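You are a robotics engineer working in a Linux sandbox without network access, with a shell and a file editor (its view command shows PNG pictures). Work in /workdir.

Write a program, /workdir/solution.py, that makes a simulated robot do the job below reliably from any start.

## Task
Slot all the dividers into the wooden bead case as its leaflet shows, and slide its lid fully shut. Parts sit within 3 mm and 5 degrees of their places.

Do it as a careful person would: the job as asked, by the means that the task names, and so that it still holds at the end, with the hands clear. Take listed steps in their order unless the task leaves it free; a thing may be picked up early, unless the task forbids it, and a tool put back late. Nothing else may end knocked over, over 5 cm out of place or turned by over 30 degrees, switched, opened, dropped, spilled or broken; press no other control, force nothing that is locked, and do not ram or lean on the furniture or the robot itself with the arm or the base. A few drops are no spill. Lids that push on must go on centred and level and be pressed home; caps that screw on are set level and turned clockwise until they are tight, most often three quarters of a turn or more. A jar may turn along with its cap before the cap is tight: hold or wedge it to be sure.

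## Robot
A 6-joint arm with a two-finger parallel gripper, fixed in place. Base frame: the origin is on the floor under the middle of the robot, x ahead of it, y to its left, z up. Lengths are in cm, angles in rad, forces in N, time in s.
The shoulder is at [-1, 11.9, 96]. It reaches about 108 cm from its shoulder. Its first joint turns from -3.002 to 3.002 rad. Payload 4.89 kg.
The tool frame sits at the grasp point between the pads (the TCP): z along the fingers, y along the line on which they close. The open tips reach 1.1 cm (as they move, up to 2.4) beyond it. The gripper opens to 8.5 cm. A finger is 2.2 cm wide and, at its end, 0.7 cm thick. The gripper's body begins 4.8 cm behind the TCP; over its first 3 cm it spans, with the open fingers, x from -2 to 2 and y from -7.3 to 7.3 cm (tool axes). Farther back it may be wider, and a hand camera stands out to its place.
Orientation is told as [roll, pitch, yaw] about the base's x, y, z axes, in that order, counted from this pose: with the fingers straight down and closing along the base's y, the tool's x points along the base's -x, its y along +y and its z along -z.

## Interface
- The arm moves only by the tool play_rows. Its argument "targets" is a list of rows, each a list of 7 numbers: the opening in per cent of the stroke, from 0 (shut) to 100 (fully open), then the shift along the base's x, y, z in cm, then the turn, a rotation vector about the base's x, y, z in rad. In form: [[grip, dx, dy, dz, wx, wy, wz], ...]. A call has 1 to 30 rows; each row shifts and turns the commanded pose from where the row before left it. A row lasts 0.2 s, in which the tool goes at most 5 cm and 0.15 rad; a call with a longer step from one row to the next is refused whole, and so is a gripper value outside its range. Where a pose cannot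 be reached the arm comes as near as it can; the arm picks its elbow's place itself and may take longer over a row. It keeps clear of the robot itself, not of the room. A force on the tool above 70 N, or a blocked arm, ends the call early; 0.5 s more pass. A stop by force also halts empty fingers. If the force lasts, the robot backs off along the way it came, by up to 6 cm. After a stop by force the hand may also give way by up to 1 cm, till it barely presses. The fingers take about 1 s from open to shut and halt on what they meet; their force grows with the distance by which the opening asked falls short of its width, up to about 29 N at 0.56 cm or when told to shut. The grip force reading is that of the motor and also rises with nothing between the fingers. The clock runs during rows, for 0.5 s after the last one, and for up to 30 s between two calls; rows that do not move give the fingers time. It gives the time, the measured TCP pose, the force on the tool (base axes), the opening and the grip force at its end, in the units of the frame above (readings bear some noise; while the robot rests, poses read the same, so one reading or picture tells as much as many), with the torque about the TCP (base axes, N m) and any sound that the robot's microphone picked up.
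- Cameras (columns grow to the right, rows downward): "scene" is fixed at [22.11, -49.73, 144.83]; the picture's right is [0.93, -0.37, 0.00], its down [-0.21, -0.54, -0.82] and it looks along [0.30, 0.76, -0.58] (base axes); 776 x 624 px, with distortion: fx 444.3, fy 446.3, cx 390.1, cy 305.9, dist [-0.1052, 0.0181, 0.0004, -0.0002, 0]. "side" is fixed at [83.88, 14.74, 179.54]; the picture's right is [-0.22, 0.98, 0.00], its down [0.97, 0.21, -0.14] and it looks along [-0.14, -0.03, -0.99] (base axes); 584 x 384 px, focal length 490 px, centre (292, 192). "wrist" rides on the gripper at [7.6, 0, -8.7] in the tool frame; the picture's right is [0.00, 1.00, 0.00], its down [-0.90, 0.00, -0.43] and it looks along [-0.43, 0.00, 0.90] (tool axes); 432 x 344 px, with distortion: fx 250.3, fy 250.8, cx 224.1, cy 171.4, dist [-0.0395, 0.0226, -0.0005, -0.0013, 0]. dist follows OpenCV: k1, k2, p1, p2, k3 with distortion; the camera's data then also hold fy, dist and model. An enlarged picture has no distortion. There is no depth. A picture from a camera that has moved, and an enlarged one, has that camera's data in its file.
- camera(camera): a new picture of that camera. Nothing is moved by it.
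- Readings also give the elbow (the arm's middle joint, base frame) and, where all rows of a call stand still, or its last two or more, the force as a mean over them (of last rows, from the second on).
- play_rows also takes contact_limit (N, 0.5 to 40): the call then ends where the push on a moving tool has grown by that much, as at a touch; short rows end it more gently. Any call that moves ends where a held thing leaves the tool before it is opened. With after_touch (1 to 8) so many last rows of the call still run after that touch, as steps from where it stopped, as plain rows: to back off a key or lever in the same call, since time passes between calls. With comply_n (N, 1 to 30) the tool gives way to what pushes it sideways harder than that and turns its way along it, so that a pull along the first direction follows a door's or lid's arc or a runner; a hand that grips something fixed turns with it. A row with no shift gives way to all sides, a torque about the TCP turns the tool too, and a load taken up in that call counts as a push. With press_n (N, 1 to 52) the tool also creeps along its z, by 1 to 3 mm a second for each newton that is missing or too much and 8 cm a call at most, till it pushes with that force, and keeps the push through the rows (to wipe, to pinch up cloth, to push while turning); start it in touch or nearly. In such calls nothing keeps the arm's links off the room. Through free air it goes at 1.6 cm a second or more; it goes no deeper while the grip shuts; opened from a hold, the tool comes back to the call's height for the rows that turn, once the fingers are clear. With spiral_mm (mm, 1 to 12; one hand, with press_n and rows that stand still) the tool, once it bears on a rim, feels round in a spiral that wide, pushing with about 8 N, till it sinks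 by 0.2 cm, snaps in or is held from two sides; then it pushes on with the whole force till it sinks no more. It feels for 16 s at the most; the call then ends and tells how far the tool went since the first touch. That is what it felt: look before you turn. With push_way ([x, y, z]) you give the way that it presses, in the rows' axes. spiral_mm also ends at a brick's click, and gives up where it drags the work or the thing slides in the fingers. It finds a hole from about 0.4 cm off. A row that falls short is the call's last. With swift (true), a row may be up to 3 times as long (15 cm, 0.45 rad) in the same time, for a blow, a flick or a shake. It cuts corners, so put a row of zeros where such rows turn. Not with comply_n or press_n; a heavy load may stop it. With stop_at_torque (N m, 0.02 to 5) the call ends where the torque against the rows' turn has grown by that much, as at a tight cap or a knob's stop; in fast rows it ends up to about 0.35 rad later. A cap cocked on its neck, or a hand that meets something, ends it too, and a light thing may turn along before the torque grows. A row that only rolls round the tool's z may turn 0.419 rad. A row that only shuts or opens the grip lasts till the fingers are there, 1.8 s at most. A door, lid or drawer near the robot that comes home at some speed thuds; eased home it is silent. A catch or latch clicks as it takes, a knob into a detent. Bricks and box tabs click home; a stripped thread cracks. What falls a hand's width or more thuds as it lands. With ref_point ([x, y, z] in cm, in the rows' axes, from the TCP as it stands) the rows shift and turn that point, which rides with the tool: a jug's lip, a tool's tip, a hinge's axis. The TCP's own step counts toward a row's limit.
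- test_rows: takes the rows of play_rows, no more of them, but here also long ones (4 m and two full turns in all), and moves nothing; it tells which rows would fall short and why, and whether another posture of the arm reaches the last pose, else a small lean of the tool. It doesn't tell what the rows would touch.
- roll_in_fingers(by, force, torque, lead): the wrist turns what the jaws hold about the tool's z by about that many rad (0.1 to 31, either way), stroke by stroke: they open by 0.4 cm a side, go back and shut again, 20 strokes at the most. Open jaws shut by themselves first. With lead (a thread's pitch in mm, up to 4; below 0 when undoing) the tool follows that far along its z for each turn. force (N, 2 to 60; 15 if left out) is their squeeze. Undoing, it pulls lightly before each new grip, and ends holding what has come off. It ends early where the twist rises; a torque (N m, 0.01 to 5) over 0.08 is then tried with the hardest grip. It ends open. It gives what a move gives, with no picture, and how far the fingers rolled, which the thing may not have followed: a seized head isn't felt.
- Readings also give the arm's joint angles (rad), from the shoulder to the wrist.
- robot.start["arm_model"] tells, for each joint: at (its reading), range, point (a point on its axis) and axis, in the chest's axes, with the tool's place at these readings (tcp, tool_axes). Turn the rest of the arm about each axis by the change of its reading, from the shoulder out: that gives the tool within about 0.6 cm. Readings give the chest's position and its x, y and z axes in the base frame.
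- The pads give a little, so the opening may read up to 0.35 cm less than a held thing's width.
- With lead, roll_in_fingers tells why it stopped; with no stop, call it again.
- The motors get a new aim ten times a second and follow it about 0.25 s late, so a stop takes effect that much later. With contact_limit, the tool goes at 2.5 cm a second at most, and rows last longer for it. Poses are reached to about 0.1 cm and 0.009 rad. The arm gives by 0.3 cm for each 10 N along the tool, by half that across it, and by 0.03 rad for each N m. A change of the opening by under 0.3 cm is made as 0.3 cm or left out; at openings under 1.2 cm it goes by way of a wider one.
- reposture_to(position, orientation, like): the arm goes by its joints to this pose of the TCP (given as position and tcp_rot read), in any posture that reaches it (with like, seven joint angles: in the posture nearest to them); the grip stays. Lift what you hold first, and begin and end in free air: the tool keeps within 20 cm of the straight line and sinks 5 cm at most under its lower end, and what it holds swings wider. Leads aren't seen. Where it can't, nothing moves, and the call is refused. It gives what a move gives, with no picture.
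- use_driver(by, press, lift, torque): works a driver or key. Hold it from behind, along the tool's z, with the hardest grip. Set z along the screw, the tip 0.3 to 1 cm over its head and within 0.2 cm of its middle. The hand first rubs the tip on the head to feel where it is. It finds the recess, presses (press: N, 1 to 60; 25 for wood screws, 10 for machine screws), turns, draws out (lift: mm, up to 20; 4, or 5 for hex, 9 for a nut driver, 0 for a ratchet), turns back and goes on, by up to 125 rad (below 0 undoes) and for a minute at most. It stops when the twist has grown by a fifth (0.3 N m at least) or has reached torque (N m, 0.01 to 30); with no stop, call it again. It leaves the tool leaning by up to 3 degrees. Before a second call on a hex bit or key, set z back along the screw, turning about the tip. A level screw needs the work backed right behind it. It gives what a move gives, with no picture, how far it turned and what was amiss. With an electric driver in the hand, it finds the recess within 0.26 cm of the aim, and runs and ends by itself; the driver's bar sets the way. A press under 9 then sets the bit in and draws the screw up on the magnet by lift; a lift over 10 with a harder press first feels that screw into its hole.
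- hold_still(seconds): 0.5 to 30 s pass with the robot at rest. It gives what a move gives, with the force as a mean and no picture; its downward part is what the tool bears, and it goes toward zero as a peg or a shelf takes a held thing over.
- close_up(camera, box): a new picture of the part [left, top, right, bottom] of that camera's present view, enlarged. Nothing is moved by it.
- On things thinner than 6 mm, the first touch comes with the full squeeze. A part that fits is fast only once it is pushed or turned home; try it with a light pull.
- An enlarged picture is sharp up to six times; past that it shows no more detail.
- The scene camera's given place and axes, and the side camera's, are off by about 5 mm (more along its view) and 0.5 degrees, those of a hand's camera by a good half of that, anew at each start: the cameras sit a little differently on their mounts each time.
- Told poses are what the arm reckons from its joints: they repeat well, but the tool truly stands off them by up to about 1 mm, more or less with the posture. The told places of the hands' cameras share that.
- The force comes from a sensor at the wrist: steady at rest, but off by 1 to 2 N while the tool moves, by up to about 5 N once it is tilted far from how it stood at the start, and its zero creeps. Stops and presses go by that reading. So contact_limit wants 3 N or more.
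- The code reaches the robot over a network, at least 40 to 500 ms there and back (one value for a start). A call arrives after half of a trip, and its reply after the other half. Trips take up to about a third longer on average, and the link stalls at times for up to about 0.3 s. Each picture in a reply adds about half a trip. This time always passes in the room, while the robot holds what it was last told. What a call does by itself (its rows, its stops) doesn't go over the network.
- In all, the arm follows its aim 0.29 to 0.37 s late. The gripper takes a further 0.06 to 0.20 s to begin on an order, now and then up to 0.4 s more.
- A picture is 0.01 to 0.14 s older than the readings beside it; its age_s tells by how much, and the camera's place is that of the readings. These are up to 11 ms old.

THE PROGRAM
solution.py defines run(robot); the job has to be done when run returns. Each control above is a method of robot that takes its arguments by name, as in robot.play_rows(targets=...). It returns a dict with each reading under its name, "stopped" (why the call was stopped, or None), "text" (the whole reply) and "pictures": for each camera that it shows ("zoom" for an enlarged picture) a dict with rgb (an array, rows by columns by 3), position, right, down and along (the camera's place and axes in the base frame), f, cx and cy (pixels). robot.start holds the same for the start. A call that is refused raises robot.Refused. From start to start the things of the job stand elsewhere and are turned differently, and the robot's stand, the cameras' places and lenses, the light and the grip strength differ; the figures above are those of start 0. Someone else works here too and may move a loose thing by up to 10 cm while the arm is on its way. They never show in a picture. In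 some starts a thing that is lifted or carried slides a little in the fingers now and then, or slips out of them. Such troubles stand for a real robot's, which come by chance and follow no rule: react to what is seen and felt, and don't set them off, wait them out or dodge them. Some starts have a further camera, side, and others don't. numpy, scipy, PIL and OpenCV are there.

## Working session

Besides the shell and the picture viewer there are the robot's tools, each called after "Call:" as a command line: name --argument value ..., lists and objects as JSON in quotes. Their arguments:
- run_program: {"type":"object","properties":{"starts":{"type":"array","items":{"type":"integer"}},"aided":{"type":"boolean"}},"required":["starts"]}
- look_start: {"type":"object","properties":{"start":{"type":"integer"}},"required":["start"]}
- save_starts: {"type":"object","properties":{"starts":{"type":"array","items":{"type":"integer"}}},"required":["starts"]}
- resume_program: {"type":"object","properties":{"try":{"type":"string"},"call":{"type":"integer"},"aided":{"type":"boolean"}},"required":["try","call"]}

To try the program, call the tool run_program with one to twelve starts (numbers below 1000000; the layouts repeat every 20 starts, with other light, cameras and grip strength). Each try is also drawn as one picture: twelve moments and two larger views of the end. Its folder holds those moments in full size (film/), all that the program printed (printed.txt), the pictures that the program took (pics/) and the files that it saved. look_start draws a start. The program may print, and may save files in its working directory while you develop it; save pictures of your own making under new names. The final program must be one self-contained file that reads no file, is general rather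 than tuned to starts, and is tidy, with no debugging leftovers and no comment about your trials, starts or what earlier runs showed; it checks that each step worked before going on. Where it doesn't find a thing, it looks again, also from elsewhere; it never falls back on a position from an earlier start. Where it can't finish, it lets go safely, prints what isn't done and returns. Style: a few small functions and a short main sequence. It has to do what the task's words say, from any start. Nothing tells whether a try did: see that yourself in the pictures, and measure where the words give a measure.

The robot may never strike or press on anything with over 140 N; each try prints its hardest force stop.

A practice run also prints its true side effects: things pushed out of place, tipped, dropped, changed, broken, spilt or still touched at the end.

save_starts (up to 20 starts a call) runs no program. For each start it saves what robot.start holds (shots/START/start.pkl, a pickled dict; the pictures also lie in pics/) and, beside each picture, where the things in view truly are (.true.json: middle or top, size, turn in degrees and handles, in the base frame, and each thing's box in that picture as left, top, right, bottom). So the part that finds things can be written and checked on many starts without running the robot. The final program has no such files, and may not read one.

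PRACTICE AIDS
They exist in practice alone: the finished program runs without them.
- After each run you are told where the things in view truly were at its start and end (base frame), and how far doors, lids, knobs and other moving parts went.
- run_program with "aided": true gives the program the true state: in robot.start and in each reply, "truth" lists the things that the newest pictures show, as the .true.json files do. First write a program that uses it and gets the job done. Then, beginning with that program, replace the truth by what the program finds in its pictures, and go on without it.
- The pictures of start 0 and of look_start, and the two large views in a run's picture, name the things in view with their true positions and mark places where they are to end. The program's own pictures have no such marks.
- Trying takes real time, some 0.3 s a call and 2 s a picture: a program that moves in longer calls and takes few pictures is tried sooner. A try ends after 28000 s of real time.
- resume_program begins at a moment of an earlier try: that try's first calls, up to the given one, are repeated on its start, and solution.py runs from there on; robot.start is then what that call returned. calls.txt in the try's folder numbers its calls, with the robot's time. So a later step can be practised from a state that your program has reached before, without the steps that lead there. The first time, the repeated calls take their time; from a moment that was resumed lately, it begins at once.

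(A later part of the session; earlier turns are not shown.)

Call:
run_program --starts '[320,321,322,323,324,325,326,327,328,329]'

```text
start 320: the program ran to its end; ended at 711 s after 382 calls; force stops 0; side effects: none; picture: runs/050_start320/film.png
truly, at the start (base frame, cm): wooden bead case middle [75.5, 5.4, 76.1], turned 88.0 degrees; long divider middle [84.1, 29.2, 76.0], turned -108.0 degrees; long divider middle [92.7, 26.4, 76.0], turned -108.0 degrees; short divider middle [78.4, 31.0, 76.0], turned -108.0 degrees; short divider middle [81.2, 30.1, 76.0], turned -108.0 degrees; short divider middle [87.0, 28.2, 76.0], turned -108.0 degrees; short divider middle [89.8, 27.3, 76.0], turned -108.0 degrees; short divider middle [95.5, 25.5, 76.0], turned -108.0 degrees; sliding lid middle [72.4, -14.7, 74.9], turned -5.0 degrees
truly, at the end (base frame, cm): wooden bead case middle [67.2, 9.4, 76.1], turned 88.0 degrees; long divider middle [65.3, 9.5, 75.8], turned 88.0 degrees; long divider middle [69.1, 9.3, 75.8], turned 88.0 degrees; short divider middle [67.0, 3.6, 75.8], turned -2.0 degrees; short divider middle [67.4, 15.2, 75.8], turned -2.0 degrees; short divider middle [67.1, 6.5, 75.8], turned -2.0 degrees; short divider middle [67.3, 12.3, 75.8], turned -2.0 degrees; short divider middle [67.1, 9.5, 75.8], turned -2.0 degrees; sliding lid middle [67.4, 9.4, 78.2], turned 88.0 degrees; case leaflet middle [95.1, -5.2, 88.9], turned -88.0 degrees; divider rack middle [84.4, 29.1, 74.8], turned -108.0 degrees
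Trying again: the short divider has caught on top of its slots

start 321: the program ran to its end; ended at 746 s after 393 calls; force stops 0; side effects: none; picture: runs/050_start321/film.png
truly, at the start (base frame, cm): wooden bead case middle [71.6, 14.8, 76.1], turned -157.0 degrees; long divider middle [70.9, 39.8, 76.0], turned -80.0 degrees; long divider middle [79.7, 41.4, 76.0], turned -80.0 degrees; short divider middle [64.9, 38.7, 76.0], turned -80.0 degrees; short divider middle [67.9, 39.3, 76.0], turned -80.0 degrees; short divider middle [73.8, 40.3, 76.0], turned -80.0 degrees; short divider middle [76.8, 40.9, 76.0], turned -80.0 degrees; short divider middle [82.7, 41.9, 76.0], turned -80.0 degrees; sliding lid middle [71.7, -8.5, 74.9], turned -77.0 degrees; divider rack middle [73.8, 40.3, 74.8], turned -80.0 degrees
truly, at the end (base frame, cm): wooden bead case middle [71.7, 14.5, 76.1], turned -156.0 degrees; long divider middle [72.4, 12.8, 75.8], turned 24.0 degrees; long divider middle [70.9, 16.3, 75.8], turned 24.0 degrees; short divider middle [77.0, 16.8, 75.8], turned -66.0 degrees; short divider middle [66.4, 12.1, 75.8], turned -66.0 degrees; short divider middle [74.3, 15.7, 75.8], turned -66.0 degrees; short divider middle [69.1, 13.3, 75.8], turned -66.0 degrees; short divider middle [71.7, 14.5, 75.8], turned -66.0 degrees; sliding lid middle [71.6, 14.8, 78.2], turned -156.0 degrees; case leaflet middle [95.3, 12.7, 88.9], turned -94.0 degrees; divider rack middle [73.8, 40.3, 74.8], turned -80.0 degrees
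Trying again: the short divider has caught on top of its slots
Trying again: stopped in row 4: the held thing left the tool; the commanded pose is now the measured one

start 322: the program ran to its end; ended at 771 s after 370 calls; force stops 0; side effects: none; picture: runs/050_start322/film.png
truly, at the start (base frame, cm): wooden bead case middle [67.0, 9.6, 76.1], turned 144.0 degrees; long divider middle [70.9, 33.2, 76.0], turned -95.0 degrees; long divider middle [79.9, 32.4, 76.0], turned -95.0 degrees; short divider middle [64.9, 33.7, 76.0], turned -95.0 degrees; short divider middle [67.9, 33.4, 76.0], turned -95.0 degrees; short divider middle [73.9, 32.9, 76.0], turned -95.0 degrees; short divider middle [76.9, 32.7, 76.0], turned -95.0 degrees; short divider middle [82.9, 32.2, 76.0], turned -95.0 degrees; sliding lid middle [78.7, -14.0, 74.9], turned -81.0 degrees
truly, at the end (base frame, cm): wooden bead case middle [64.7, 9.3, 76.1], turned 144.0 degrees; long divider middle [63.6, 7.8, 75.8], turned 144.0 degrees; long divider middle [65.8, 10.9, 75.8], turned 144.0 degrees; short divider middle [69.4, 6.0, 75.8], turned -126.0 degrees; short divider middle [60.0, 12.7, 75.8], turned -126.0 degrees; short divider middle [67.1, 7.7, 75.8], turned -126.0 degrees; short divider middle [62.4, 11.0, 75.8], turned -126.0 degrees; short divider middle [64.7, 9.3, 75.8], turned -126.0 degrees; sliding lid middle [64.9, 9.5, 78.2], turned 144.0 degrees; case leaflet middle [93.4, 10.2, 88.9], turned -90.0 degrees; divider rack middle [74.1, 32.9, 74.8], turned -93.0 degrees

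start 323: the program ran to its end; ended at 871 s after 419 calls; force stops 0; side effects: none; picture: runs/050_start323/film.png
truly, at the start (base frame, cm): wooden bead case middle [73.9, -2.0, 76.1], turned 93.0 degrees; long divider middle [61.2, 32.0, 76.0], turned -81.0 degrees; long divider middle [70.1, 33.4, 76.0], turned -81.0 degrees; short divider middle [55.3, 31.1, 76.0], turned -81.0 degrees; short divider middle [58.3, 31.6, 76.0], turned -81.0 degrees; short divider middle [64.2, 32.5, 76.0], turned -81.0 degrees; short divider middle [67.2, 32.9, 76.0], turned -81.0 degrees; short divider middle [73.1, 33.8, 76.0], turned -81.0 degrees; sliding lid middle [56.9, -16.1, 74.9], turned 100.0 degrees; divider rack middle [64.2, 32.5, 74.8], turned -81.0 degrees
truly, at the end (base frame, cm): wooden bead case middle [65.7, 1.5, 76.1], turned 164.0 degrees; long divider middle [65.1, -0.3, 75.8], turned -16.0 degrees; long divider middle [66.2, 3.3, 75.8], turned -16.0 degrees; short divider middle [71.2, -0.1, 75.8], turned -106.0 degrees; short divider middle [60.1, 3.2, 75.8], turned -106.0 degrees; short divider middle [68.4, 0.7, 75.8], turned 74.0 degrees; short divider middle [62.9, 2.3, 75.8], turned 74.0 degrees; short divider middle [65.7, 1.5, 75.8], turned 74.0 degrees; sliding lid middle [65.8, 1.8, 78.2], turned 164.0 degrees; case leaflet middle [89.2, 10.0, 88.9], turned -90.0 degrees; divider rack middle [63.3, 32.3, 74.8], turned -81.0 degrees; sample stand middle [77.1, -30.5, 82.3], turned -70.0 degrees
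Trying again: stopped in row 6: the held thing left the tool; the commanded pose is now the measured one
Trying again: the long divider isn't held as it should be
Trying again: the long divider isn't held as it should be
Trying again: the long divider isn't held as it should be
Trying again: stopped in row 5: the held thing left the tool; the commanded pose is now the measured one
Trying again: the short divider isn't held as it should be
Trying again: the short divider isn't held as it should be
Trying again: the short divider isn't held as it should be

start 324: the program ran to its end; ended at 682 s after 345 calls; force stops 0; side effects: none; picture: runs/050_start324/film.png
truly, at the start (base frame, cm): wooden bead case middle [74.6, 4.0, 76.1], turned -123.0 degrees; long divider middle [70.4, 28.4, 76.0], turned -101.0 degrees; long divider middle [79.2, 26.7, 76.0], turned -101.0 degrees; short divider middle [64.5, 29.5, 76.0], turned -101.0 degrees; short divider middle [67.4, 28.9, 76.0], turned -101.0 degrees; short divider middle [73.3, 27.8, 76.0], turned -101.0 degrees; short divider middle [76.3, 27.2, 76.0], turned -101.0 degrees; short divider middle [82.1, 26.1, 76.0], turned -101.0 degrees; sliding lid middle [74.5, -18.6, 74.9], turned 17.0 degrees
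truly, at the end (base frame, cm): wooden bead case middle [75.1, 3.8, 76.1], turned -124.0 degrees; long divider middle [76.7, 2.7, 75.8], turned 56.0 degrees; long divider middle [73.5, 4.8, 75.8], turned 56.0 degrees; short divider middle [78.3, 8.6, 75.8], turned -33.0 degrees; short divider middle [71.9, -1.1, 75.8], turned -34.0 degrees; short divider middle [76.7, 6.1, 75.8], turned -34.0 degrees; short divider middle [73.5, 1.3, 75.8], turned -34.0 degrees; short divider middle [75.0, 3.8, 75.8], turned -34.0 degrees; sliding lid middle [74.8, 3.9, 78.2], turned -124.0 degrees; case leaflet middle [96.3, -5.7, 88.9], turned -89.0 degrees; divider rack middle [73.6, 27.7, 74.8], turned -101.0 degrees

start 325: the program ran to its end; ended at 714 s after 387 calls; force stops 0; side effects: none; picture: runs/050_start325/film.png
truly, at the start (base frame, cm): wooden bead case middle [71.6, 0.1, 76.1], turned 96.0 degrees; long divider middle [74.9, 30.4, 76.0], turned -90.0 degrees; long divider middle [83.9, 30.4, 76.0], turned -90.0 degrees; short divider middle [68.9, 30.4, 76.0], turned -90.0 degrees; short divider middle [71.9, 30.4, 76.0], turned -90.0 degrees; short divider middle [77.9, 30.4, 76.0], turned -90.0 degrees; short divider middle [80.9, 30.4, 76.0], turned -90.0 degrees; short divider middle [86.9, 30.4, 76.0], turned -90.0 degrees; sliding lid middle [71.9, -23.5, 74.9], turned 108.0 degrees; divider rack middle [77.9, 30.4, 74.8], turned -90.0 degrees; case leaflet middle [96.8, 1.9, 88.9], turned -97.0 degrees
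truly, at the end (base frame, cm): wooden bead case middle [69.1, 2.1, 76.1], turned 82.0 degrees; long divider middle [67.3, 2.4, 75.8], turned -98.0 degrees; long divider middle [71.0, 1.8, 75.8], turned -98.0 degrees; short divider middle [68.3, -3.7, 75.8], turned -8.0 degrees; short divider middle [70.0, 7.8, 75.8], turned -8.0 degrees; short divider middle [68.7, -0.8, 75.8], turned -8.0 degrees; short divider middle [69.6, 4.9, 75.8], turned -8.0 degrees; short divider middle [69.1, 2.1, 75.8], turned -9.0 degrees; sliding lid middle [69.4, 2.1, 78.2], turned 82.0 degrees; case leaflet middle [96.8, 1.9, 88.9], turned -97.0 degrees; divider rack middle [77.8, 30.4, 74.8], turned -90.0 degrees; sample stand middle [87.1, -35.5, 82.3], turned -70.0 degrees
Trying again: stopped in row 4: the held thing left the tool; the commanded pose is now the measured one
Trying again: the long divider isn't held as it should be
Trying again: the long divider isn't held as it should be
Trying again: the long divider isn't held as it should be

start 326: the program ran to its end; ended at 699 s after 385 calls; force stops 0; side effects: none; picture: runs/050_start326/film.png
truly, at the start (base frame, cm): wooden bead case middle [78.1, -10.2, 76.1], turned 160.0 degrees; long divider middle [76.2, 21.5, 76.0], turned -114.0 degrees; long divider middle [84.4, 17.8, 76.0], turned -114.0 degrees; short divider middle [70.8, 24.0, 76.0], turned -114.0 degrees; short divider middle [73.5, 22.8, 76.0], turned -114.0 degrees; short divider middle [79.0, 20.3, 76.0], turned -114.0 degrees; short divider middle [81.7, 19.0, 76.0], turned -114.0 degrees; short divider middle [87.2, 16.6, 76.0], turned -114.0 degrees; sliding lid middle [77.6, -36.5, 74.9], turned 102.0 degrees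; case leaflet middle [102.0, -8.5, 88.9], turned -92.0 degrees
truly, at the end (base frame, cm): wooden bead case middle [77.8, -10.6, 76.1], turned 160.0 degrees; long divider middle [77.2, -12.4, 75.8], turned 160.0 degrees; long divider middle [78.5, -8.9, 75.8], turned 160.0 degrees; short divider middle [83.3, -12.6, 75.8], turned -110.0 degrees; short divider middle [72.4, -8.7, 75.8], turned -110.0 degrees; short divider middle [80.5, -11.7, 75.8], turned -110.0 degrees; short divider middle [75.1, -9.6, 75.8], turned -110.0 degrees; short divider middle [77.8, -10.6, 75.8], turned -110.0 degrees; sliding lid middle [77.9, -10.4, 78.2], turned 160.0 degrees; case leaflet middle [102.0, -8.5, 88.9], turned -92.0 degrees; divider rack middle [78.7, 20.4, 74.8], turned -114.0 degrees; sample stand middle [92.1, -45.5, 82.3], turned -70.0 degrees
Trying again: the short divider has caught on top of its slots
Trying again: the short divider has caught on top of its slots

start 327: the program ran to its end; ended at 682 s after 366 calls; force stops 0; side effects: none; picture: runs/050_start327/film.png
truly, at the start (base frame, cm): wooden bead case middle [57.7, 10.0, 76.1], turned 83.0 degrees; long divider middle [73.3, 34.4, 76.0], turned -81.0 degrees; long divider middle [82.2, 35.8, 76.0], turned -81.0 degrees; short divider middle [67.4, 33.4, 76.0], turned -81.0 degrees; short divider middle [70.3, 33.9, 76.0], turned -81.0 degrees; short divider middle [76.2, 34.8, 76.0], turned -81.0 degrees; short divider middle [79.2, 35.3, 76.0], turned -81.0 degrees; short divider middle [85.1, 36.3, 76.0], turned -81.0 degrees; sliding lid middle [65.6, -11.9, 74.9], turned 3.0 degrees; case leaflet middle [83.2, 2.2, 88.9], turned -90.0 degrees; divider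 rack middle [76.2, 34.8, 74.8], turned -81.0 degrees
truly, at the end (base frame, cm): wooden bead case middle [59.4, 8.3, 76.1], turned 11.0 degrees; long divider middle [59.0, 10.1, 75.8], turned 11.0 degrees; long divider middle [59.7, 6.4, 75.8], turned 11.0 degrees; short divider middle [53.7, 7.1, 75.8], turned -79.0 degrees; short divider middle [65.1, 9.3, 75.8], turned -79.0 degrees; short divider middle [56.5, 7.7, 75.8], turned -79.0 degrees; short divider middle [62.2, 8.8, 75.8], turned -79.0 degrees; short divider middle [59.4, 8.2, 75.8], turned -80.0 degrees; sliding lid middle [59.4, 8.0, 78.2], turned 11.0 degrees; case leaflet middle [83.2, 2.2, 88.9], turned -90.0 degrees; divider rack middle [75.1, 34.7, 74.8], turned -80.0 degrees; sample stand middle [77.1, -30.5, 82.3], turned -70.0 degrees

start 328: the program ran to its end; ended at 711 s after 390 calls; force stops 0; side effects: none; picture: runs/050_start328/film.png
truly, at the start (base frame, cm): wooden bead case middle [60.2, -4.8, 76.1], turned -11.0 degrees; long divider middle [60.8, 18.5, 76.0], turned -102.0 degrees; long divider middle [69.6, 16.6, 76.0], turned -102.0 degrees; short divider middle [55.0, 19.8, 76.0], turned -102.0 degrees; short divider middle [57.9, 19.2, 76.0], turned -102.0 degrees; short divider middle [63.8, 17.9, 76.0], turned -102.0 degrees; short divider middle [66.7, 17.2, 76.0], turned -102.0 degrees; short divider middle [72.5, 16.0, 76.0], turned -102.0 degrees; sliding lid middle [56.8, -31.5, 74.9], turned 83.0 degrees; divider rack middle [63.8, 17.9, 74.8], turned -102.0 degrees
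truly, at the end (base frame, cm): wooden bead case middle [60.4, -4.5, 76.1], turned -11.0 degrees; long divider middle [60.8, -2.7, 75.8], turned 169.0 degrees; long divider middle [60.0, -6.4, 75.8], turned 169.0 degrees; short divider middle [54.7, -3.4, 75.8], turned -101.0 degrees; short divider middle [66.1, -5.7, 75.8], turned -101.0 degrees; short divider middle [57.5, -4.0, 75.8], turned -101.0 degrees; short divider middle [63.2, -5.2, 75.8], turned -101.0 degrees; short divider middle [60.4, -4.6, 75.8], turned -101.0 degrees; sliding lid middle [60.3, -4.8, 78.2], turned -11.0 degrees; case leaflet middle [83.1, 2.3, 88.9], turned -88.0 degrees; divider rack middle [63.8, 17.9, 74.8], turned -102.0 degrees; sample stand middle [72.1, -40.5, 82.3], turned -70.0 degrees
Trying again: the short divider has caught on top of its slots
Trying again: the short divider has caught on top of its slots

start 329: the program ran to its end; ended at 692 s after 398 calls; force stops 0; side effects: none; picture: runs/050_start329/film.png
truly, at the start (base frame, cm): wooden bead case middle [70.3, -6.5, 76.1], turned 51.0 degrees; long divider middle [69.1, 19.2, 76.0], turned -91.0 degrees; long divider middle [78.1, 19.1, 76.0], turned -91.0 degrees; short divider middle [63.1, 19.3, 76.0], turned -91.0 degrees; short divider middle [66.1, 19.3, 76.0], turned -91.0 degrees; short divider middle [72.1, 19.2, 76.0], turned -91.0 degrees; short divider middle [75.1, 19.1, 76.0], turned -91.0 degrees; short divider middle [81.1, 19.0, 76.0], turned -91.0 degrees; sliding lid middle [66.9, -29.3, 74.9], turned -171.0 degrees; divider rack middle [72.1, 19.2, 74.8], turned -91.0 degrees; case leaflet middle [89.9, 1.5, 88.9], turned -90.0 degrees
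truly, at the end (base frame, cm): wooden bead case middle [66.7, -9.1, 76.1], turned 25.0 degrees; long divider middle [65.8, -7.4, 75.8], turned -155.0 degrees; long divider middle [67.4, -10.8, 75.8], turned -155.0 degrees; short divider middle [61.4, -11.5, 75.8], turned 115.0 degrees; short divider middle [71.9, -6.6, 75.8], turned 115.0 degrees; short divider middle [64.1, -10.3, 75.8], turned -65.0 degrees; short divider middle [69.2, -7.8, 75.8], turned -65.0 degrees; short divider middle [66.6, -9.0, 75.8], turned 115.0 degrees; sliding lid middle [66.8, -9.3, 78.2], turned 25.0 degrees; case leaflet middle [89.9, 1.5, 88.9], turned -90.0 degrees; divider rack middle [71.4, 19.1, 74.8], turned -91.0 degrees; sample stand middle [82.1, -45.5, 82.3], turned -70.0 degrees
Trying again: the long divider has caught on top of its slots
```

```bash
cd /workdir && diff solution.py dev/clean_v11.py && echo same && wc -l solution.py && ls | head -80 && cat dev/sum.sh
```

```text
same
1395 solution.py
__pycache__
dev
pics
runs
shots
solution.py
start0
#!/bin/bash
for d in "$@"; do echo "== $d"; grep -E "^(LOCATE|NOTCH|! TROUBLE|> (stand_up|set_down|drag_loose|shove|take_divider|take_handle|drag_case)|HANDLE|ENDED|FINISHED|Trace|Not)" $d/log.txt | grep -v 'held as it should' | sed -E 's/ ?(long|short) divider//g; s/! TROUBLE in/!/; s/NOTCH \(0.5, 1\)/U/; s/NOTCH \(-0.5, -1\)/L/; s/NOTCH \[[0-9.]*\]/top/; s/; the comm.*//; s/the held thing left the tool/LEFT/' | awk '/^LOCATE|take_divider|take_handle/{printf "\n"} {printf "%s | ", $0}' | cut -c1-${W:-260}; echo; done
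```

```bash
cd /workdir && sed -n 1,420p solution.py
```

```text
"""Slots the dividers into the bead case, the long ones first, and slides the lid shut.

Everything is found with the hand's camera. Sizes are in cm and poses are 4 x 4 matrices. A thing's frame lies in the
middle of its underside, with x along its length; the case has its low wall at -y.
"""
from collections import namedtuple
from contextlib import suppress
from copy import copy
from itertools import product

import cv2
import numpy as np
from numpy.linalg import inv, norm
from scipy.ndimage import gaussian_filter1d, label, map_coordinates
from scipy.spatial.transform import Rotation
from scipy.stats import qmc

Shape = namedtuple('Shape', 'name size material tint notches')
Fit = namedtuple('Fit', 'pose mount share counts error')
Pinch = namedtuple('Pinch', 'cost hand opening sink')


class Trouble(Exception):
    """A step didn't work out."""


# Poses

def frame(x=0., y=0., z=0., yaw=0., pitch=0., roll=0.):
    pose = np.eye(4)
    pose[:3, :3] = Rotation.from_euler('xyz', [roll, pitch, yaw]).as_matrix()
    pose[:3, 3] = x, y, z
    return pose


def carry(pose, points):
    return np.asarray(points, float) @ pose[:3, :3].T + pose[:3, 3]


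def raised(pose, height):
    return frame(z=height) @ pose


def distance(pose, other):
    return norm((pose - other)[:3, 3])


def angles(pose):
    return Rotation.from_matrix(pose[:3, :3]).as_euler('xyz')[::-1]


def yaw_of(pose):
    return np.arctan2(pose[1, 0], pose[0, 0])


def wrap(angle, period=2 * np.pi):
    return (angle + period / 2) % period - period / 2


def turned_like(pose, way):
    """The same place, turned by half a turn if that brings its x nearer to this direction."""
    return pose if pose[:3, 0] @ way >= 0 else pose @ frame(yaw=np.pi)


def outward(pose):
    """The level offset of a pose from the arm's first joint."""
    return np.r_[pose[:2, 3] - FIRST_JOINT, 0]


def radius(pose):
    return norm(outward(pose))


def azimuth(pose):
    return np.arctan2(*outward(pose)[1::-1])


# The kit

CASE = Shape('case', (19.8, 13.2, 4.2), 'wood', (1, -1, 0), ())
LONG = Shape('long divider', (17.9, 0.3, 2.8), 'teal', (-1, 0.5, 0.5), (-5.8, -2.9, 0, 2.9, 5.8))
SHORT = Shape('short divider', (11.9, 0.3, 2.8), 'orange', (1, -0.5, -0.5), (-1.9, 1.9))
HANDLE = Shape('lid', (4.8, 1.3, 1.6), 'wood', (1, -0.5, -0.5), ())
FLOOR, RIBS, LEDGE = 0.4, 3.2, 3.35     # tops of the case's floor, of the ribs between its slots and of its low wall
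RACK_FLOOR, COMBS = 0.6, 1.6            # tops of the rack's floor and of its combs
RACK_PLAY = 3                           # how far the rack may be left from its place
SHEET = 0.3                             # thickness of the lid
HANDLE_ON_LID = frame(0, -4.0, SHEET)
SHUT = -4.3                             # y of the shut lid's handle in the case
LEAFLET_HEIGHT, LEAFLET_LEAN = 30, 0.2
SLOTS = ([(LONG, frame(0, y, FLOOR)) for y in (1.9, -1.9)] +
         [(SHORT, frame(x, 0, FLOOR, np.pi / 2)) for x in (-5.8, 5.8, -2.9, 2.9, 0)])

# The robot

FIRST_JOINT = 6, 0
REACH = 90.7                    # from the first joint, with the fingers straight down at the table
TIP = 2.38                      # shut fingertips below the TCP
STROKE = 8.52
AJAR = 15                       # opening, in per cent, that passes over a divider
CLEAR = 10.5                    # height of the TCP at which a divider passes over the case
CAUGHT = 1.0                    # change of force, in N, that tells of a held divider caught in the case
GRIP = {LONG: frame(1.45, 0, -3.0), SHORT: frame(0.4, 0, -3.0), HANDLE: frame(0, 0, -TIP - 0.3)}
HAND_OUTLINE = [(x, side * y, 7) for x, y in ((-10, 2), (-2, 7), (2, 7), (6, 2)) for side in (1, -1)]
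WRIST_OUTLINE = [(-4.2, y, 19) for y in (-18, -12, -6)]    # from the TCP, with x along the arm

LEVEL = 2, 2, 0, 0.1, 0, 0              # slack of a fit for a thing that stands level at a known height
UPRIGHT = 0.5, 0.1, 0, 0.01, 0, 0       # for a divider whose place is nearly known
PINCHED = 0.5, 0.03, 0, 0.0015, 0, 0    # and for the lid's handle between the pads
HALF_TURN = np.radians(np.arange(0, 180, 4))


# Pictures and maps

def table_colour(rgb):
    rgb = cv2.blur(rgb.astype(np.float32), (5, 5)).reshape(-1, 3) + 2
    rgb = rgb[(rgb[:, 1] > 50) & (rgb[:, 2] < rgb[:, 1])]
    green = rgb[:, 1] / (rgb[:, 0] + rgb[:, 2] / 2)
    return np.median(rgb[green > np.percentile(green, 82)], axis=0)


def classes(rgb):
    """Masks of the materials, in colours that are scaled so that the table is grey. The clear lid shows as haze."""
    red, blue = (np.log((rgb[..., i] + 2) / (rgb[..., 1] + 2)) for i in (0, 2))
    lit = rgb.max(axis=-1) > 25
    table = lit & (abs(red - 0.02) < 0.11) & (abs(blue) < 0.13)
    return {'table': table,
            'background': table | (lit & (red > 0) & (blue > -0.05)),
            'white': lit & (red > 0.13) & (red < 0.34) & (blue > 0.03),
            'wood': lit & (red > 0.27) & (red < 0.58) & (blue < -0.12) & (blue > -0.62),
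            'haze': np.clip(blue, -0.02, 0.08) * 12 * (abs(red) < 0.13),
            'faint teal': np.clip((-red - 0.1) / 0.3, 0, 1),
            'faint orange': np.clip((red - 0.45) / 0.25, 0, 1) * (blue < -0.25),
            'teal': (red < -0.3) * np.clip(rgb @ LONG.tint / 40, 0, 1),
            'orange': ((red > 0.54) & (blue < -0.3)) * np.clip(rgb @ SHORT.tint / 100, 0, 1)}


class View:
    """A picture of the hand's camera, with the pose of the hand that took it."""

    def __init__(self, picture, hand, white, mount):
        self.rgb = picture['rgb'] * (100 / white)
        self.hand, self.mount = hand, mount
        self.told = np.eye(4)
        self.told[:3] = np.transpose([picture[k] for k in ('right', 'down', 'along', 'position')])
        self.focal = np.array([picture['f'], picture.get('fy', picture['f'])])
        self.centre = np.array([picture['cx'], picture['cy']])
        self.dist = np.zeros(5) if picture.get('dist') is None else picture['dist']
        self.masks_fingers = True

    @property
    def camera(self):
        return self.told @ self.mount

    def unmasked(self):
        """The same view, for a thing that also shows between the fingers."""
        view = copy(self)
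        view.masks_fingers = False
        return view

    def pixels(self, points, camera=None):
        local = carry(inv(self.camera if camera is None else camera), points)
        x, y = (local[..., i] / np.maximum(local[..., 2], 0.1) for i in (0, 1))
        k1, k2, p1, p2, k3 = self.dist
        r = np.minimum(x * x + y * y, 2)
        gain = 1 + r * (k1 + r * (k2 + r * k3))
        bent = (x * gain + 2 * p1 * x * y + p2 * (r + 2 * x * x), y * gain + 2 * p2 * x * y + p1 * (r + 2 * y * y))
        return np.stack(bent, axis=-1) * self.focal + self.centre

    def shows(self, pixels):
        """Which pixels lie in the picture and clear of the nearly shut fingers."""
        x, y = np.moveaxis((pixels - self.centre) / self.focal, -1, 0)
        fingers = self.masks_fingers & (y > 0.05) & (abs(x + 0.03) < np.maximum(0.25, 1.75 * (y - 0.15)))
        return ((pixels >= 1) & (pixels <= np.array(self.rgb.shape[1::-1]) - 2)).all(axis=-1) & ~fingers

    def colours(self, pixels):
        where = [pixels[..., 1] - 0.5, pixels[..., 0] - 0.5]
        return np.stack([map_coordinates(self.rgb[..., i], where, order=1, mode='nearest') for i in range(3)], axis=-1)

    def plan(self, points):
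        """The materials at these points of the room; nothing is set where they don't show."""
        pixels = self.pixels(points)
        seen = self.shows(pixels)
        return {name: 1. * mask * seen for name, mask in dict(classes(self.colours(pixels)), seen=True).items()}

    def evidence(self, shape, known):
        """A picture that is positive where the thing's colour shows and no known thing accounts for it,
        and negative where another colour shows."""
        covered = np.zeros(self.rgb.shape[:2], np.uint8)
        box = np.array(list(product((-0.5, 0.5), (-0.5, 0.5), (0, 1)))) * np.add(shape.size, (0.4, 0.4, 0.1))
        for pose in known:
            corners = self.pixels(carry(pose, box)).clip(-9999, 9999).astype(np.int32)
            cv2.fillConvexPoly(covered, cv2.convexHull(corners), 1)
        shown = self.shows(np.dstack(np.indices(covered.shape)[::-1]))
        colour = np.interp(classes(self.rgb)[shape.material], (0.2, 0.4), (-0.7, 1))
        return np.float32(np.minimum(colour, 1 - covered) * shown)

    def sample(self, image, points):
        return cv2.remap(image, np.float32(self.pixels(points) - 0.5), None, cv2.INTER_LINEAR)


def grid(centre, z, half, cell):
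    steps = np.arange(-round(half / cell), round(half / cell) + 1) * cell
    return np.stack(np.broadcast_arrays(centre[0] + steps[:, None], centre[1] + steps, z), axis=-1)


def patch(half_x, half_y):
    """Points that cover a level rectangle."""
    return np.mgrid[-1:1:29j, -1:1:15j, :1].reshape(3, -1).T * (half_x, half_y, 0)


def block(half_x, half_y, hole=(0, 0), at=(0, 0)):
    """The zone of a rectangle, with or without a hole."""
    def zone(x, y):
        x, y = abs(x - at[0]), abs(y - at[1])
        return (x <= half_x) & (y <= half_y) & ~((x < hole[0]) & (y < hole[1]))
    return zone


def within(points, pose, half_x, half_y):
    local = carry(inv(pose), points)
    return block(half_x, half_y)(local[..., 0], local[..., 1])


def opened(mask, size):
    return cv2.morphologyEx(mask.astype(np.uint8), cv2.MORPH_OPEN, np.ones((size, size))) > 0


def closed(mask, size):
    return cv2.morphologyEx(mask.astype(np.uint8), cv2.MORPH_CLOSE, np.ones((size, size))) > 0


def large_parts(mask, area):
    labels = label(mask)[0]
    return mask & (np.bincount(labels.ravel())[labels] > area)


def search(points, layers, yaws, reach):
    """Best level poses for a pattern, as (score, pose). A layer is a map and the zone it is averaged on."""
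    cell = points[1, 0, 0] - points[0, 0, 0]
    around = grid((0, 0), 0, reach, cell)
    best, turn = np.full(points.shape[:2], -np.inf), np.zeros(points.shape[:2])
    for yaw in yaws:
        local = carry(frame(yaw=-yaw), around)
        score = 0
        for image, zone in layers:
            kernel = np.float32(zone(local[..., 0], local[..., 1]))
            score += cv2.filter2D(np.float32(image), -1, kernel / kernel.sum(), borderType=cv2.BORDER_CONSTANT)
        turn[score > best] = yaw
        best = np.maximum(best, score)
    peaks = np.argwhere(best >= cv2.dilate(best, np.ones((2 * round(2 / cell) + 1,) * 2)))
    peaks = sorted(map(tuple, peaks), key=lambda at: -best[at])[:12]
    return [(best[at], frame(*points[at], turn[at])) for at in peaks]


# Measuring a thing in pictures

def outline(shape, eye):
    """Points on the outline of a box as seen from eye, with directions along and out of it."""
    size = np.array(shape.size)
    ends = np.array([[-0.5, -0.5, 0], [0.5, 0.5, 1]]) * size
    facing = [eye < ends[0], eye > ends[1]]
    found = []
    for (along, a, b), i, j in product(((0, 1, 2), (1, 2, 0), (2, 0, 1)), (0, 1), (0, 1)):
        if facing[i][a] != facing[j][b]:
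            count, margin = int(np.clip(size[along] / 0.25, 6, 50)), min(0.3, size[along] / 3)
            edge = np.zeros((3, count, 3))
            edge[0, :, along] = np.linspace(ends[0, along] + margin, ends[1, along] - margin, count)
            edge[0, :, a], edge[0, :, b] = ends[i, a], ends[j, b]
            edge[1, :, along], edge[2, :, a], edge[2, :, b] = 1, 2 * i - 1, 2 * j - 1
            found.append(edge)
    points, along, out = np.concatenate(found, axis=1)
    if shape is CASE:
        low = points[:, 1] < -5.6
        points[low, 2] = np.minimum(points[low, 2], LEDGE)
    return points, along, out


def find_edges(view, shape, pose, mount, reach):
    """For each point of the outline: the pixel where the thing's colour ends, and whether there is one."""
    camera = view.told @ mount
    points, along, out = outline(shape, carry(inv(pose), camera[:3, 3]))
    at, ahead, beside = (view.pixels(carry(pose, points + 0.05 * d), camera) for d in (0, along, out))
    normal = (ahead - at)[:, ::-1] * (1, -1)
    normal *= (np.sign(np.sum(normal * (beside - at), axis=1)) / (norm(normal, axis=1) + 1e-9))[:, None]
    span = max(3., reach * view.focal[0] / distance(camera, pose))
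    steps = np.arange(-span - 3, span + 3.1, 0.5)
    track = at[:, None] + steps[:, None] * normal[:, None]
    rgb = view.colours(track)
    fall = -gaussian_filter1d(rgb @ shape.tint, 1.6, axis=1, order=1) * view.shows(track)
    if shape is CASE:
        fall *= np.roll(classes(rgb)['background'], -6, axis=1)
    rows, peak = np.arange(len(at)), 6 + np.argmax((fall * (1 - 0.3 * abs(steps) / span))[:, 6:-6], axis=1)
    before, top, after = (fall[rows, peak + k] for k in (-1, 0, 1))
    shift = steps[peak] + 0.25 * np.clip((before - after) / np.minimum(before - 2 * top + after, -1e-6), -1, 1)
    shown = view.shows(at - 3 * normal) & view.shows(at + 3 * normal)
    return points[shown], along[shown], normal[shown], (at + shift[:, None] * normal)[shown], (top > 1.5)[shown]


def fit(views, shape, pose, slack, reaches, mount_slack=(0,) * 6):
    """Lay the thing's outline on its edges in the views, looking for them within each of the reaches in turn.
    slack tells how far x, y, z, yaw, pitch and roll may be off; mount_slack tells the same for the camera."""
    slack = np.r_[slack, mount_slack]
    free = slack > 0

    def unpack(values):
        full = np.zeros(12)
        full[free] = values * slack[free]
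        return pose @ frame(*full[:6]), views[0].mount @ frame(*full[6:])

    def misses(values):
        placed, mount = unpack(values)
        return np.concatenate([np.sum((view.pixels(carry(placed, points), view.told @ mount) - edge) * normal, axis=1)
                               + 99 * ~sharp for view, (points, _, normal, edge, sharp) in zip(views, edges)])

    values = np.zeros(free.sum())
    for reach in reaches:
        edges = [find_edges(view, shape, *unpack(values), reach) for view in views]
        sharp = np.concatenate([e[4] for e in edges])
        miss = misses(values)
        slope = np.stack([(misses(values + 0.01 * step) - miss) / 0.01 for step in np.eye(len(values))], axis=1)
        change = np.zeros(len(values))
        for scale in np.geomspace(30 * reach, 0.3 + 2 * reach, 8):
            weighted = slope.T * sharp / (1 + ((miss + slope @ change) / scale) ** 2)
            change = -np.linalg.solve(weighted @ slope + np.eye(len(values)), weighted @ miss + values)
        values = values + change
    off = abs(misses(values))
    good = off < 1
    counts = np.concatenate([e[1] for e in edges])[good].sum(axis=0)
    return Fit(*unpack(values), good.sum() / max(len(good), 1), counts, np.mean(np.minimum(np.r_[off, 1], 1) ** 2))


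def best_of(fits):
    return min(fits, key=lambda found: found.error)


def fit_lengthwise(view, shape, pose, slack):
    """Slide a thing along itself to where its colour ends in the view, and there lay it on its outline."""
    x = np.arange(-2.5, 2.5, 0.05) - shape.size[0] / 2
    eye = carry(inv(pose), view.camera[:3, 3])
    pixels = view.pixels(carry(pose, np.c_[x, 0 * x, shape.size[2] * (x < eye[0])]))
    shown = pixels[:, 1] >= min(1, pixels[-19, 1])
    colour = np.log(view.colours(pixels[shown]) + 5) @ shape.tint
    end = np.argmax(np.cumsum(0.8 * np.median(colour[-15:]) - colour))
    shift = x[shown][end] + shape.size[0] / 2
    return fit([view], shape, pose @ frame(shift if end else min(shift, 0)), slack, (0.3, 0.15))


def locate(views, shape, known, rough, table):
    """The pose of the middle of a thing that lies anyhow: where it covers the most of its colour in all views.
    A divider that seems to lean up from the table is taken to lie flat, if that covers nearly as much."""
    size = np.array(shape.size)
    body = (qmc.Halton(3, scramble=False).random(100) - 0.5) * (size + 0.08)
    images = [view.evidence(shape, known) for view in views]
    random = np.random.default_rng(0)

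    def cover(guesses):
        turns = Rotation.from_euler('xyz', guesses[:, :2:-1]).as_matrix()
        points = body @ turns.transpose(0, 2, 1) + guesses[:, None, :3]
        total = np.minimum(guesses[:, 2] - abs(turns[:, 2]) @ size / 2 - table + 0.1, 0) * 0.02
        for view, image in zip(views, images):
            ray = guesses[:, :3] - view.camera[:3, 3]
            area = abs(np.einsum('ni,nij->nj', ray, turns)) @ (size.prod() / size) / norm(ray, axis=1) ** 3
            total += area * view.sample(image, points).mean(axis=1)
        return total

    def climb(near, height, roll, slack):
        mean, spread = np.array([*near[:2, 3], table + height, yaw_of(near), 0, roll]), np.diag(slack) ** 2
        for _ in range(16):
            guesses = random.multivariate_normal(mean, spread, 300)
            best = guesses[np.argsort(-cover(guesses))[:30]]
            spread = 0.3 * spread + 0.7 * (best - mean).T @ (best - mean) / len(best)
            mean = best.mean(axis=0)
        return cover(mean[None])[0], frame(*mean[:5], wrap(mean[5], np.pi))

    starts = product((1, 3.5), (0.3, np.pi / 2, -0.3))
    score, pose = max((climb(rough, *start, (1, 1, 1, 0.1, 0.15, 0.35)) for start in starts), key=lambda top: top[0])
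    if shape is not HANDLE and abs(pose[2, 2]) > 0.2 and pose[2, 3] - abs(pose[2, :3]) @ size / 2 < table + 0.4:
        flat_score, flat = climb(pose, size[1] / 2, np.pi / 2, (1, 1, 0, 0.1, 0, 0))
        return flat if flat_score > 0.86 * score else pose
    return pose


def notch_contrast(views, shape, pose, heights):
    """How far the divider's colour fades at its notches, at these heights over the pose."""
    shifts = np.arange(-0.4, 0.41, 0.05)
    shift, notch, height, side = np.meshgrid(shifts, shape.notches, heights, (-0.5, 0, 0.5), indexing='ij')
    points = carry(pose, np.stack([shift + notch + side, 0 * shift, height], axis=-1))
    strength = np.maximum([view.colours(view.pixels(points)) @ shape.tint for view in views], 5)
    fade = 1 - strength[..., 1] / strength[..., ::2].min(axis=-1)
    return np.clip(fade, 0, 1).mean(axis=(0, 2, 3)).max()


# The arm and its surroundings

class Arm:
    """The robot. A pose of the hand has z up and x away from the camera when the fingers point down."""

    def __init__(self, robot):
        self.robot, self.reading = robot, robot.start
        self.aim, self.opening = self.hand, AJAR
        self.mount, self.white = np.eye(4), None    # corrections of the camera's pose and of its colours

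    @property
    def hand(self):
        return frame(*self.reading['position'], *self.reading['tcp_rot'][::-1])

    @property
    def gap(self):
        return self.reading['finger_gap']

    @property
    def holds(self):
        return self.opening == 0 and self.gap > 0.15

    def rows(self, goal, step):
        """Rows from the aim to the goal. The hand turns the way that keeps its wrist untwisted."""
        start, end = (np.r_[pose[:3, 3], angles(pose)] for pose in (self.aim, goal))
        for at in start, end:
            untwisted = np.arctan2(at[1] - 12, at[0] - FIRST_JOINT[0])
```

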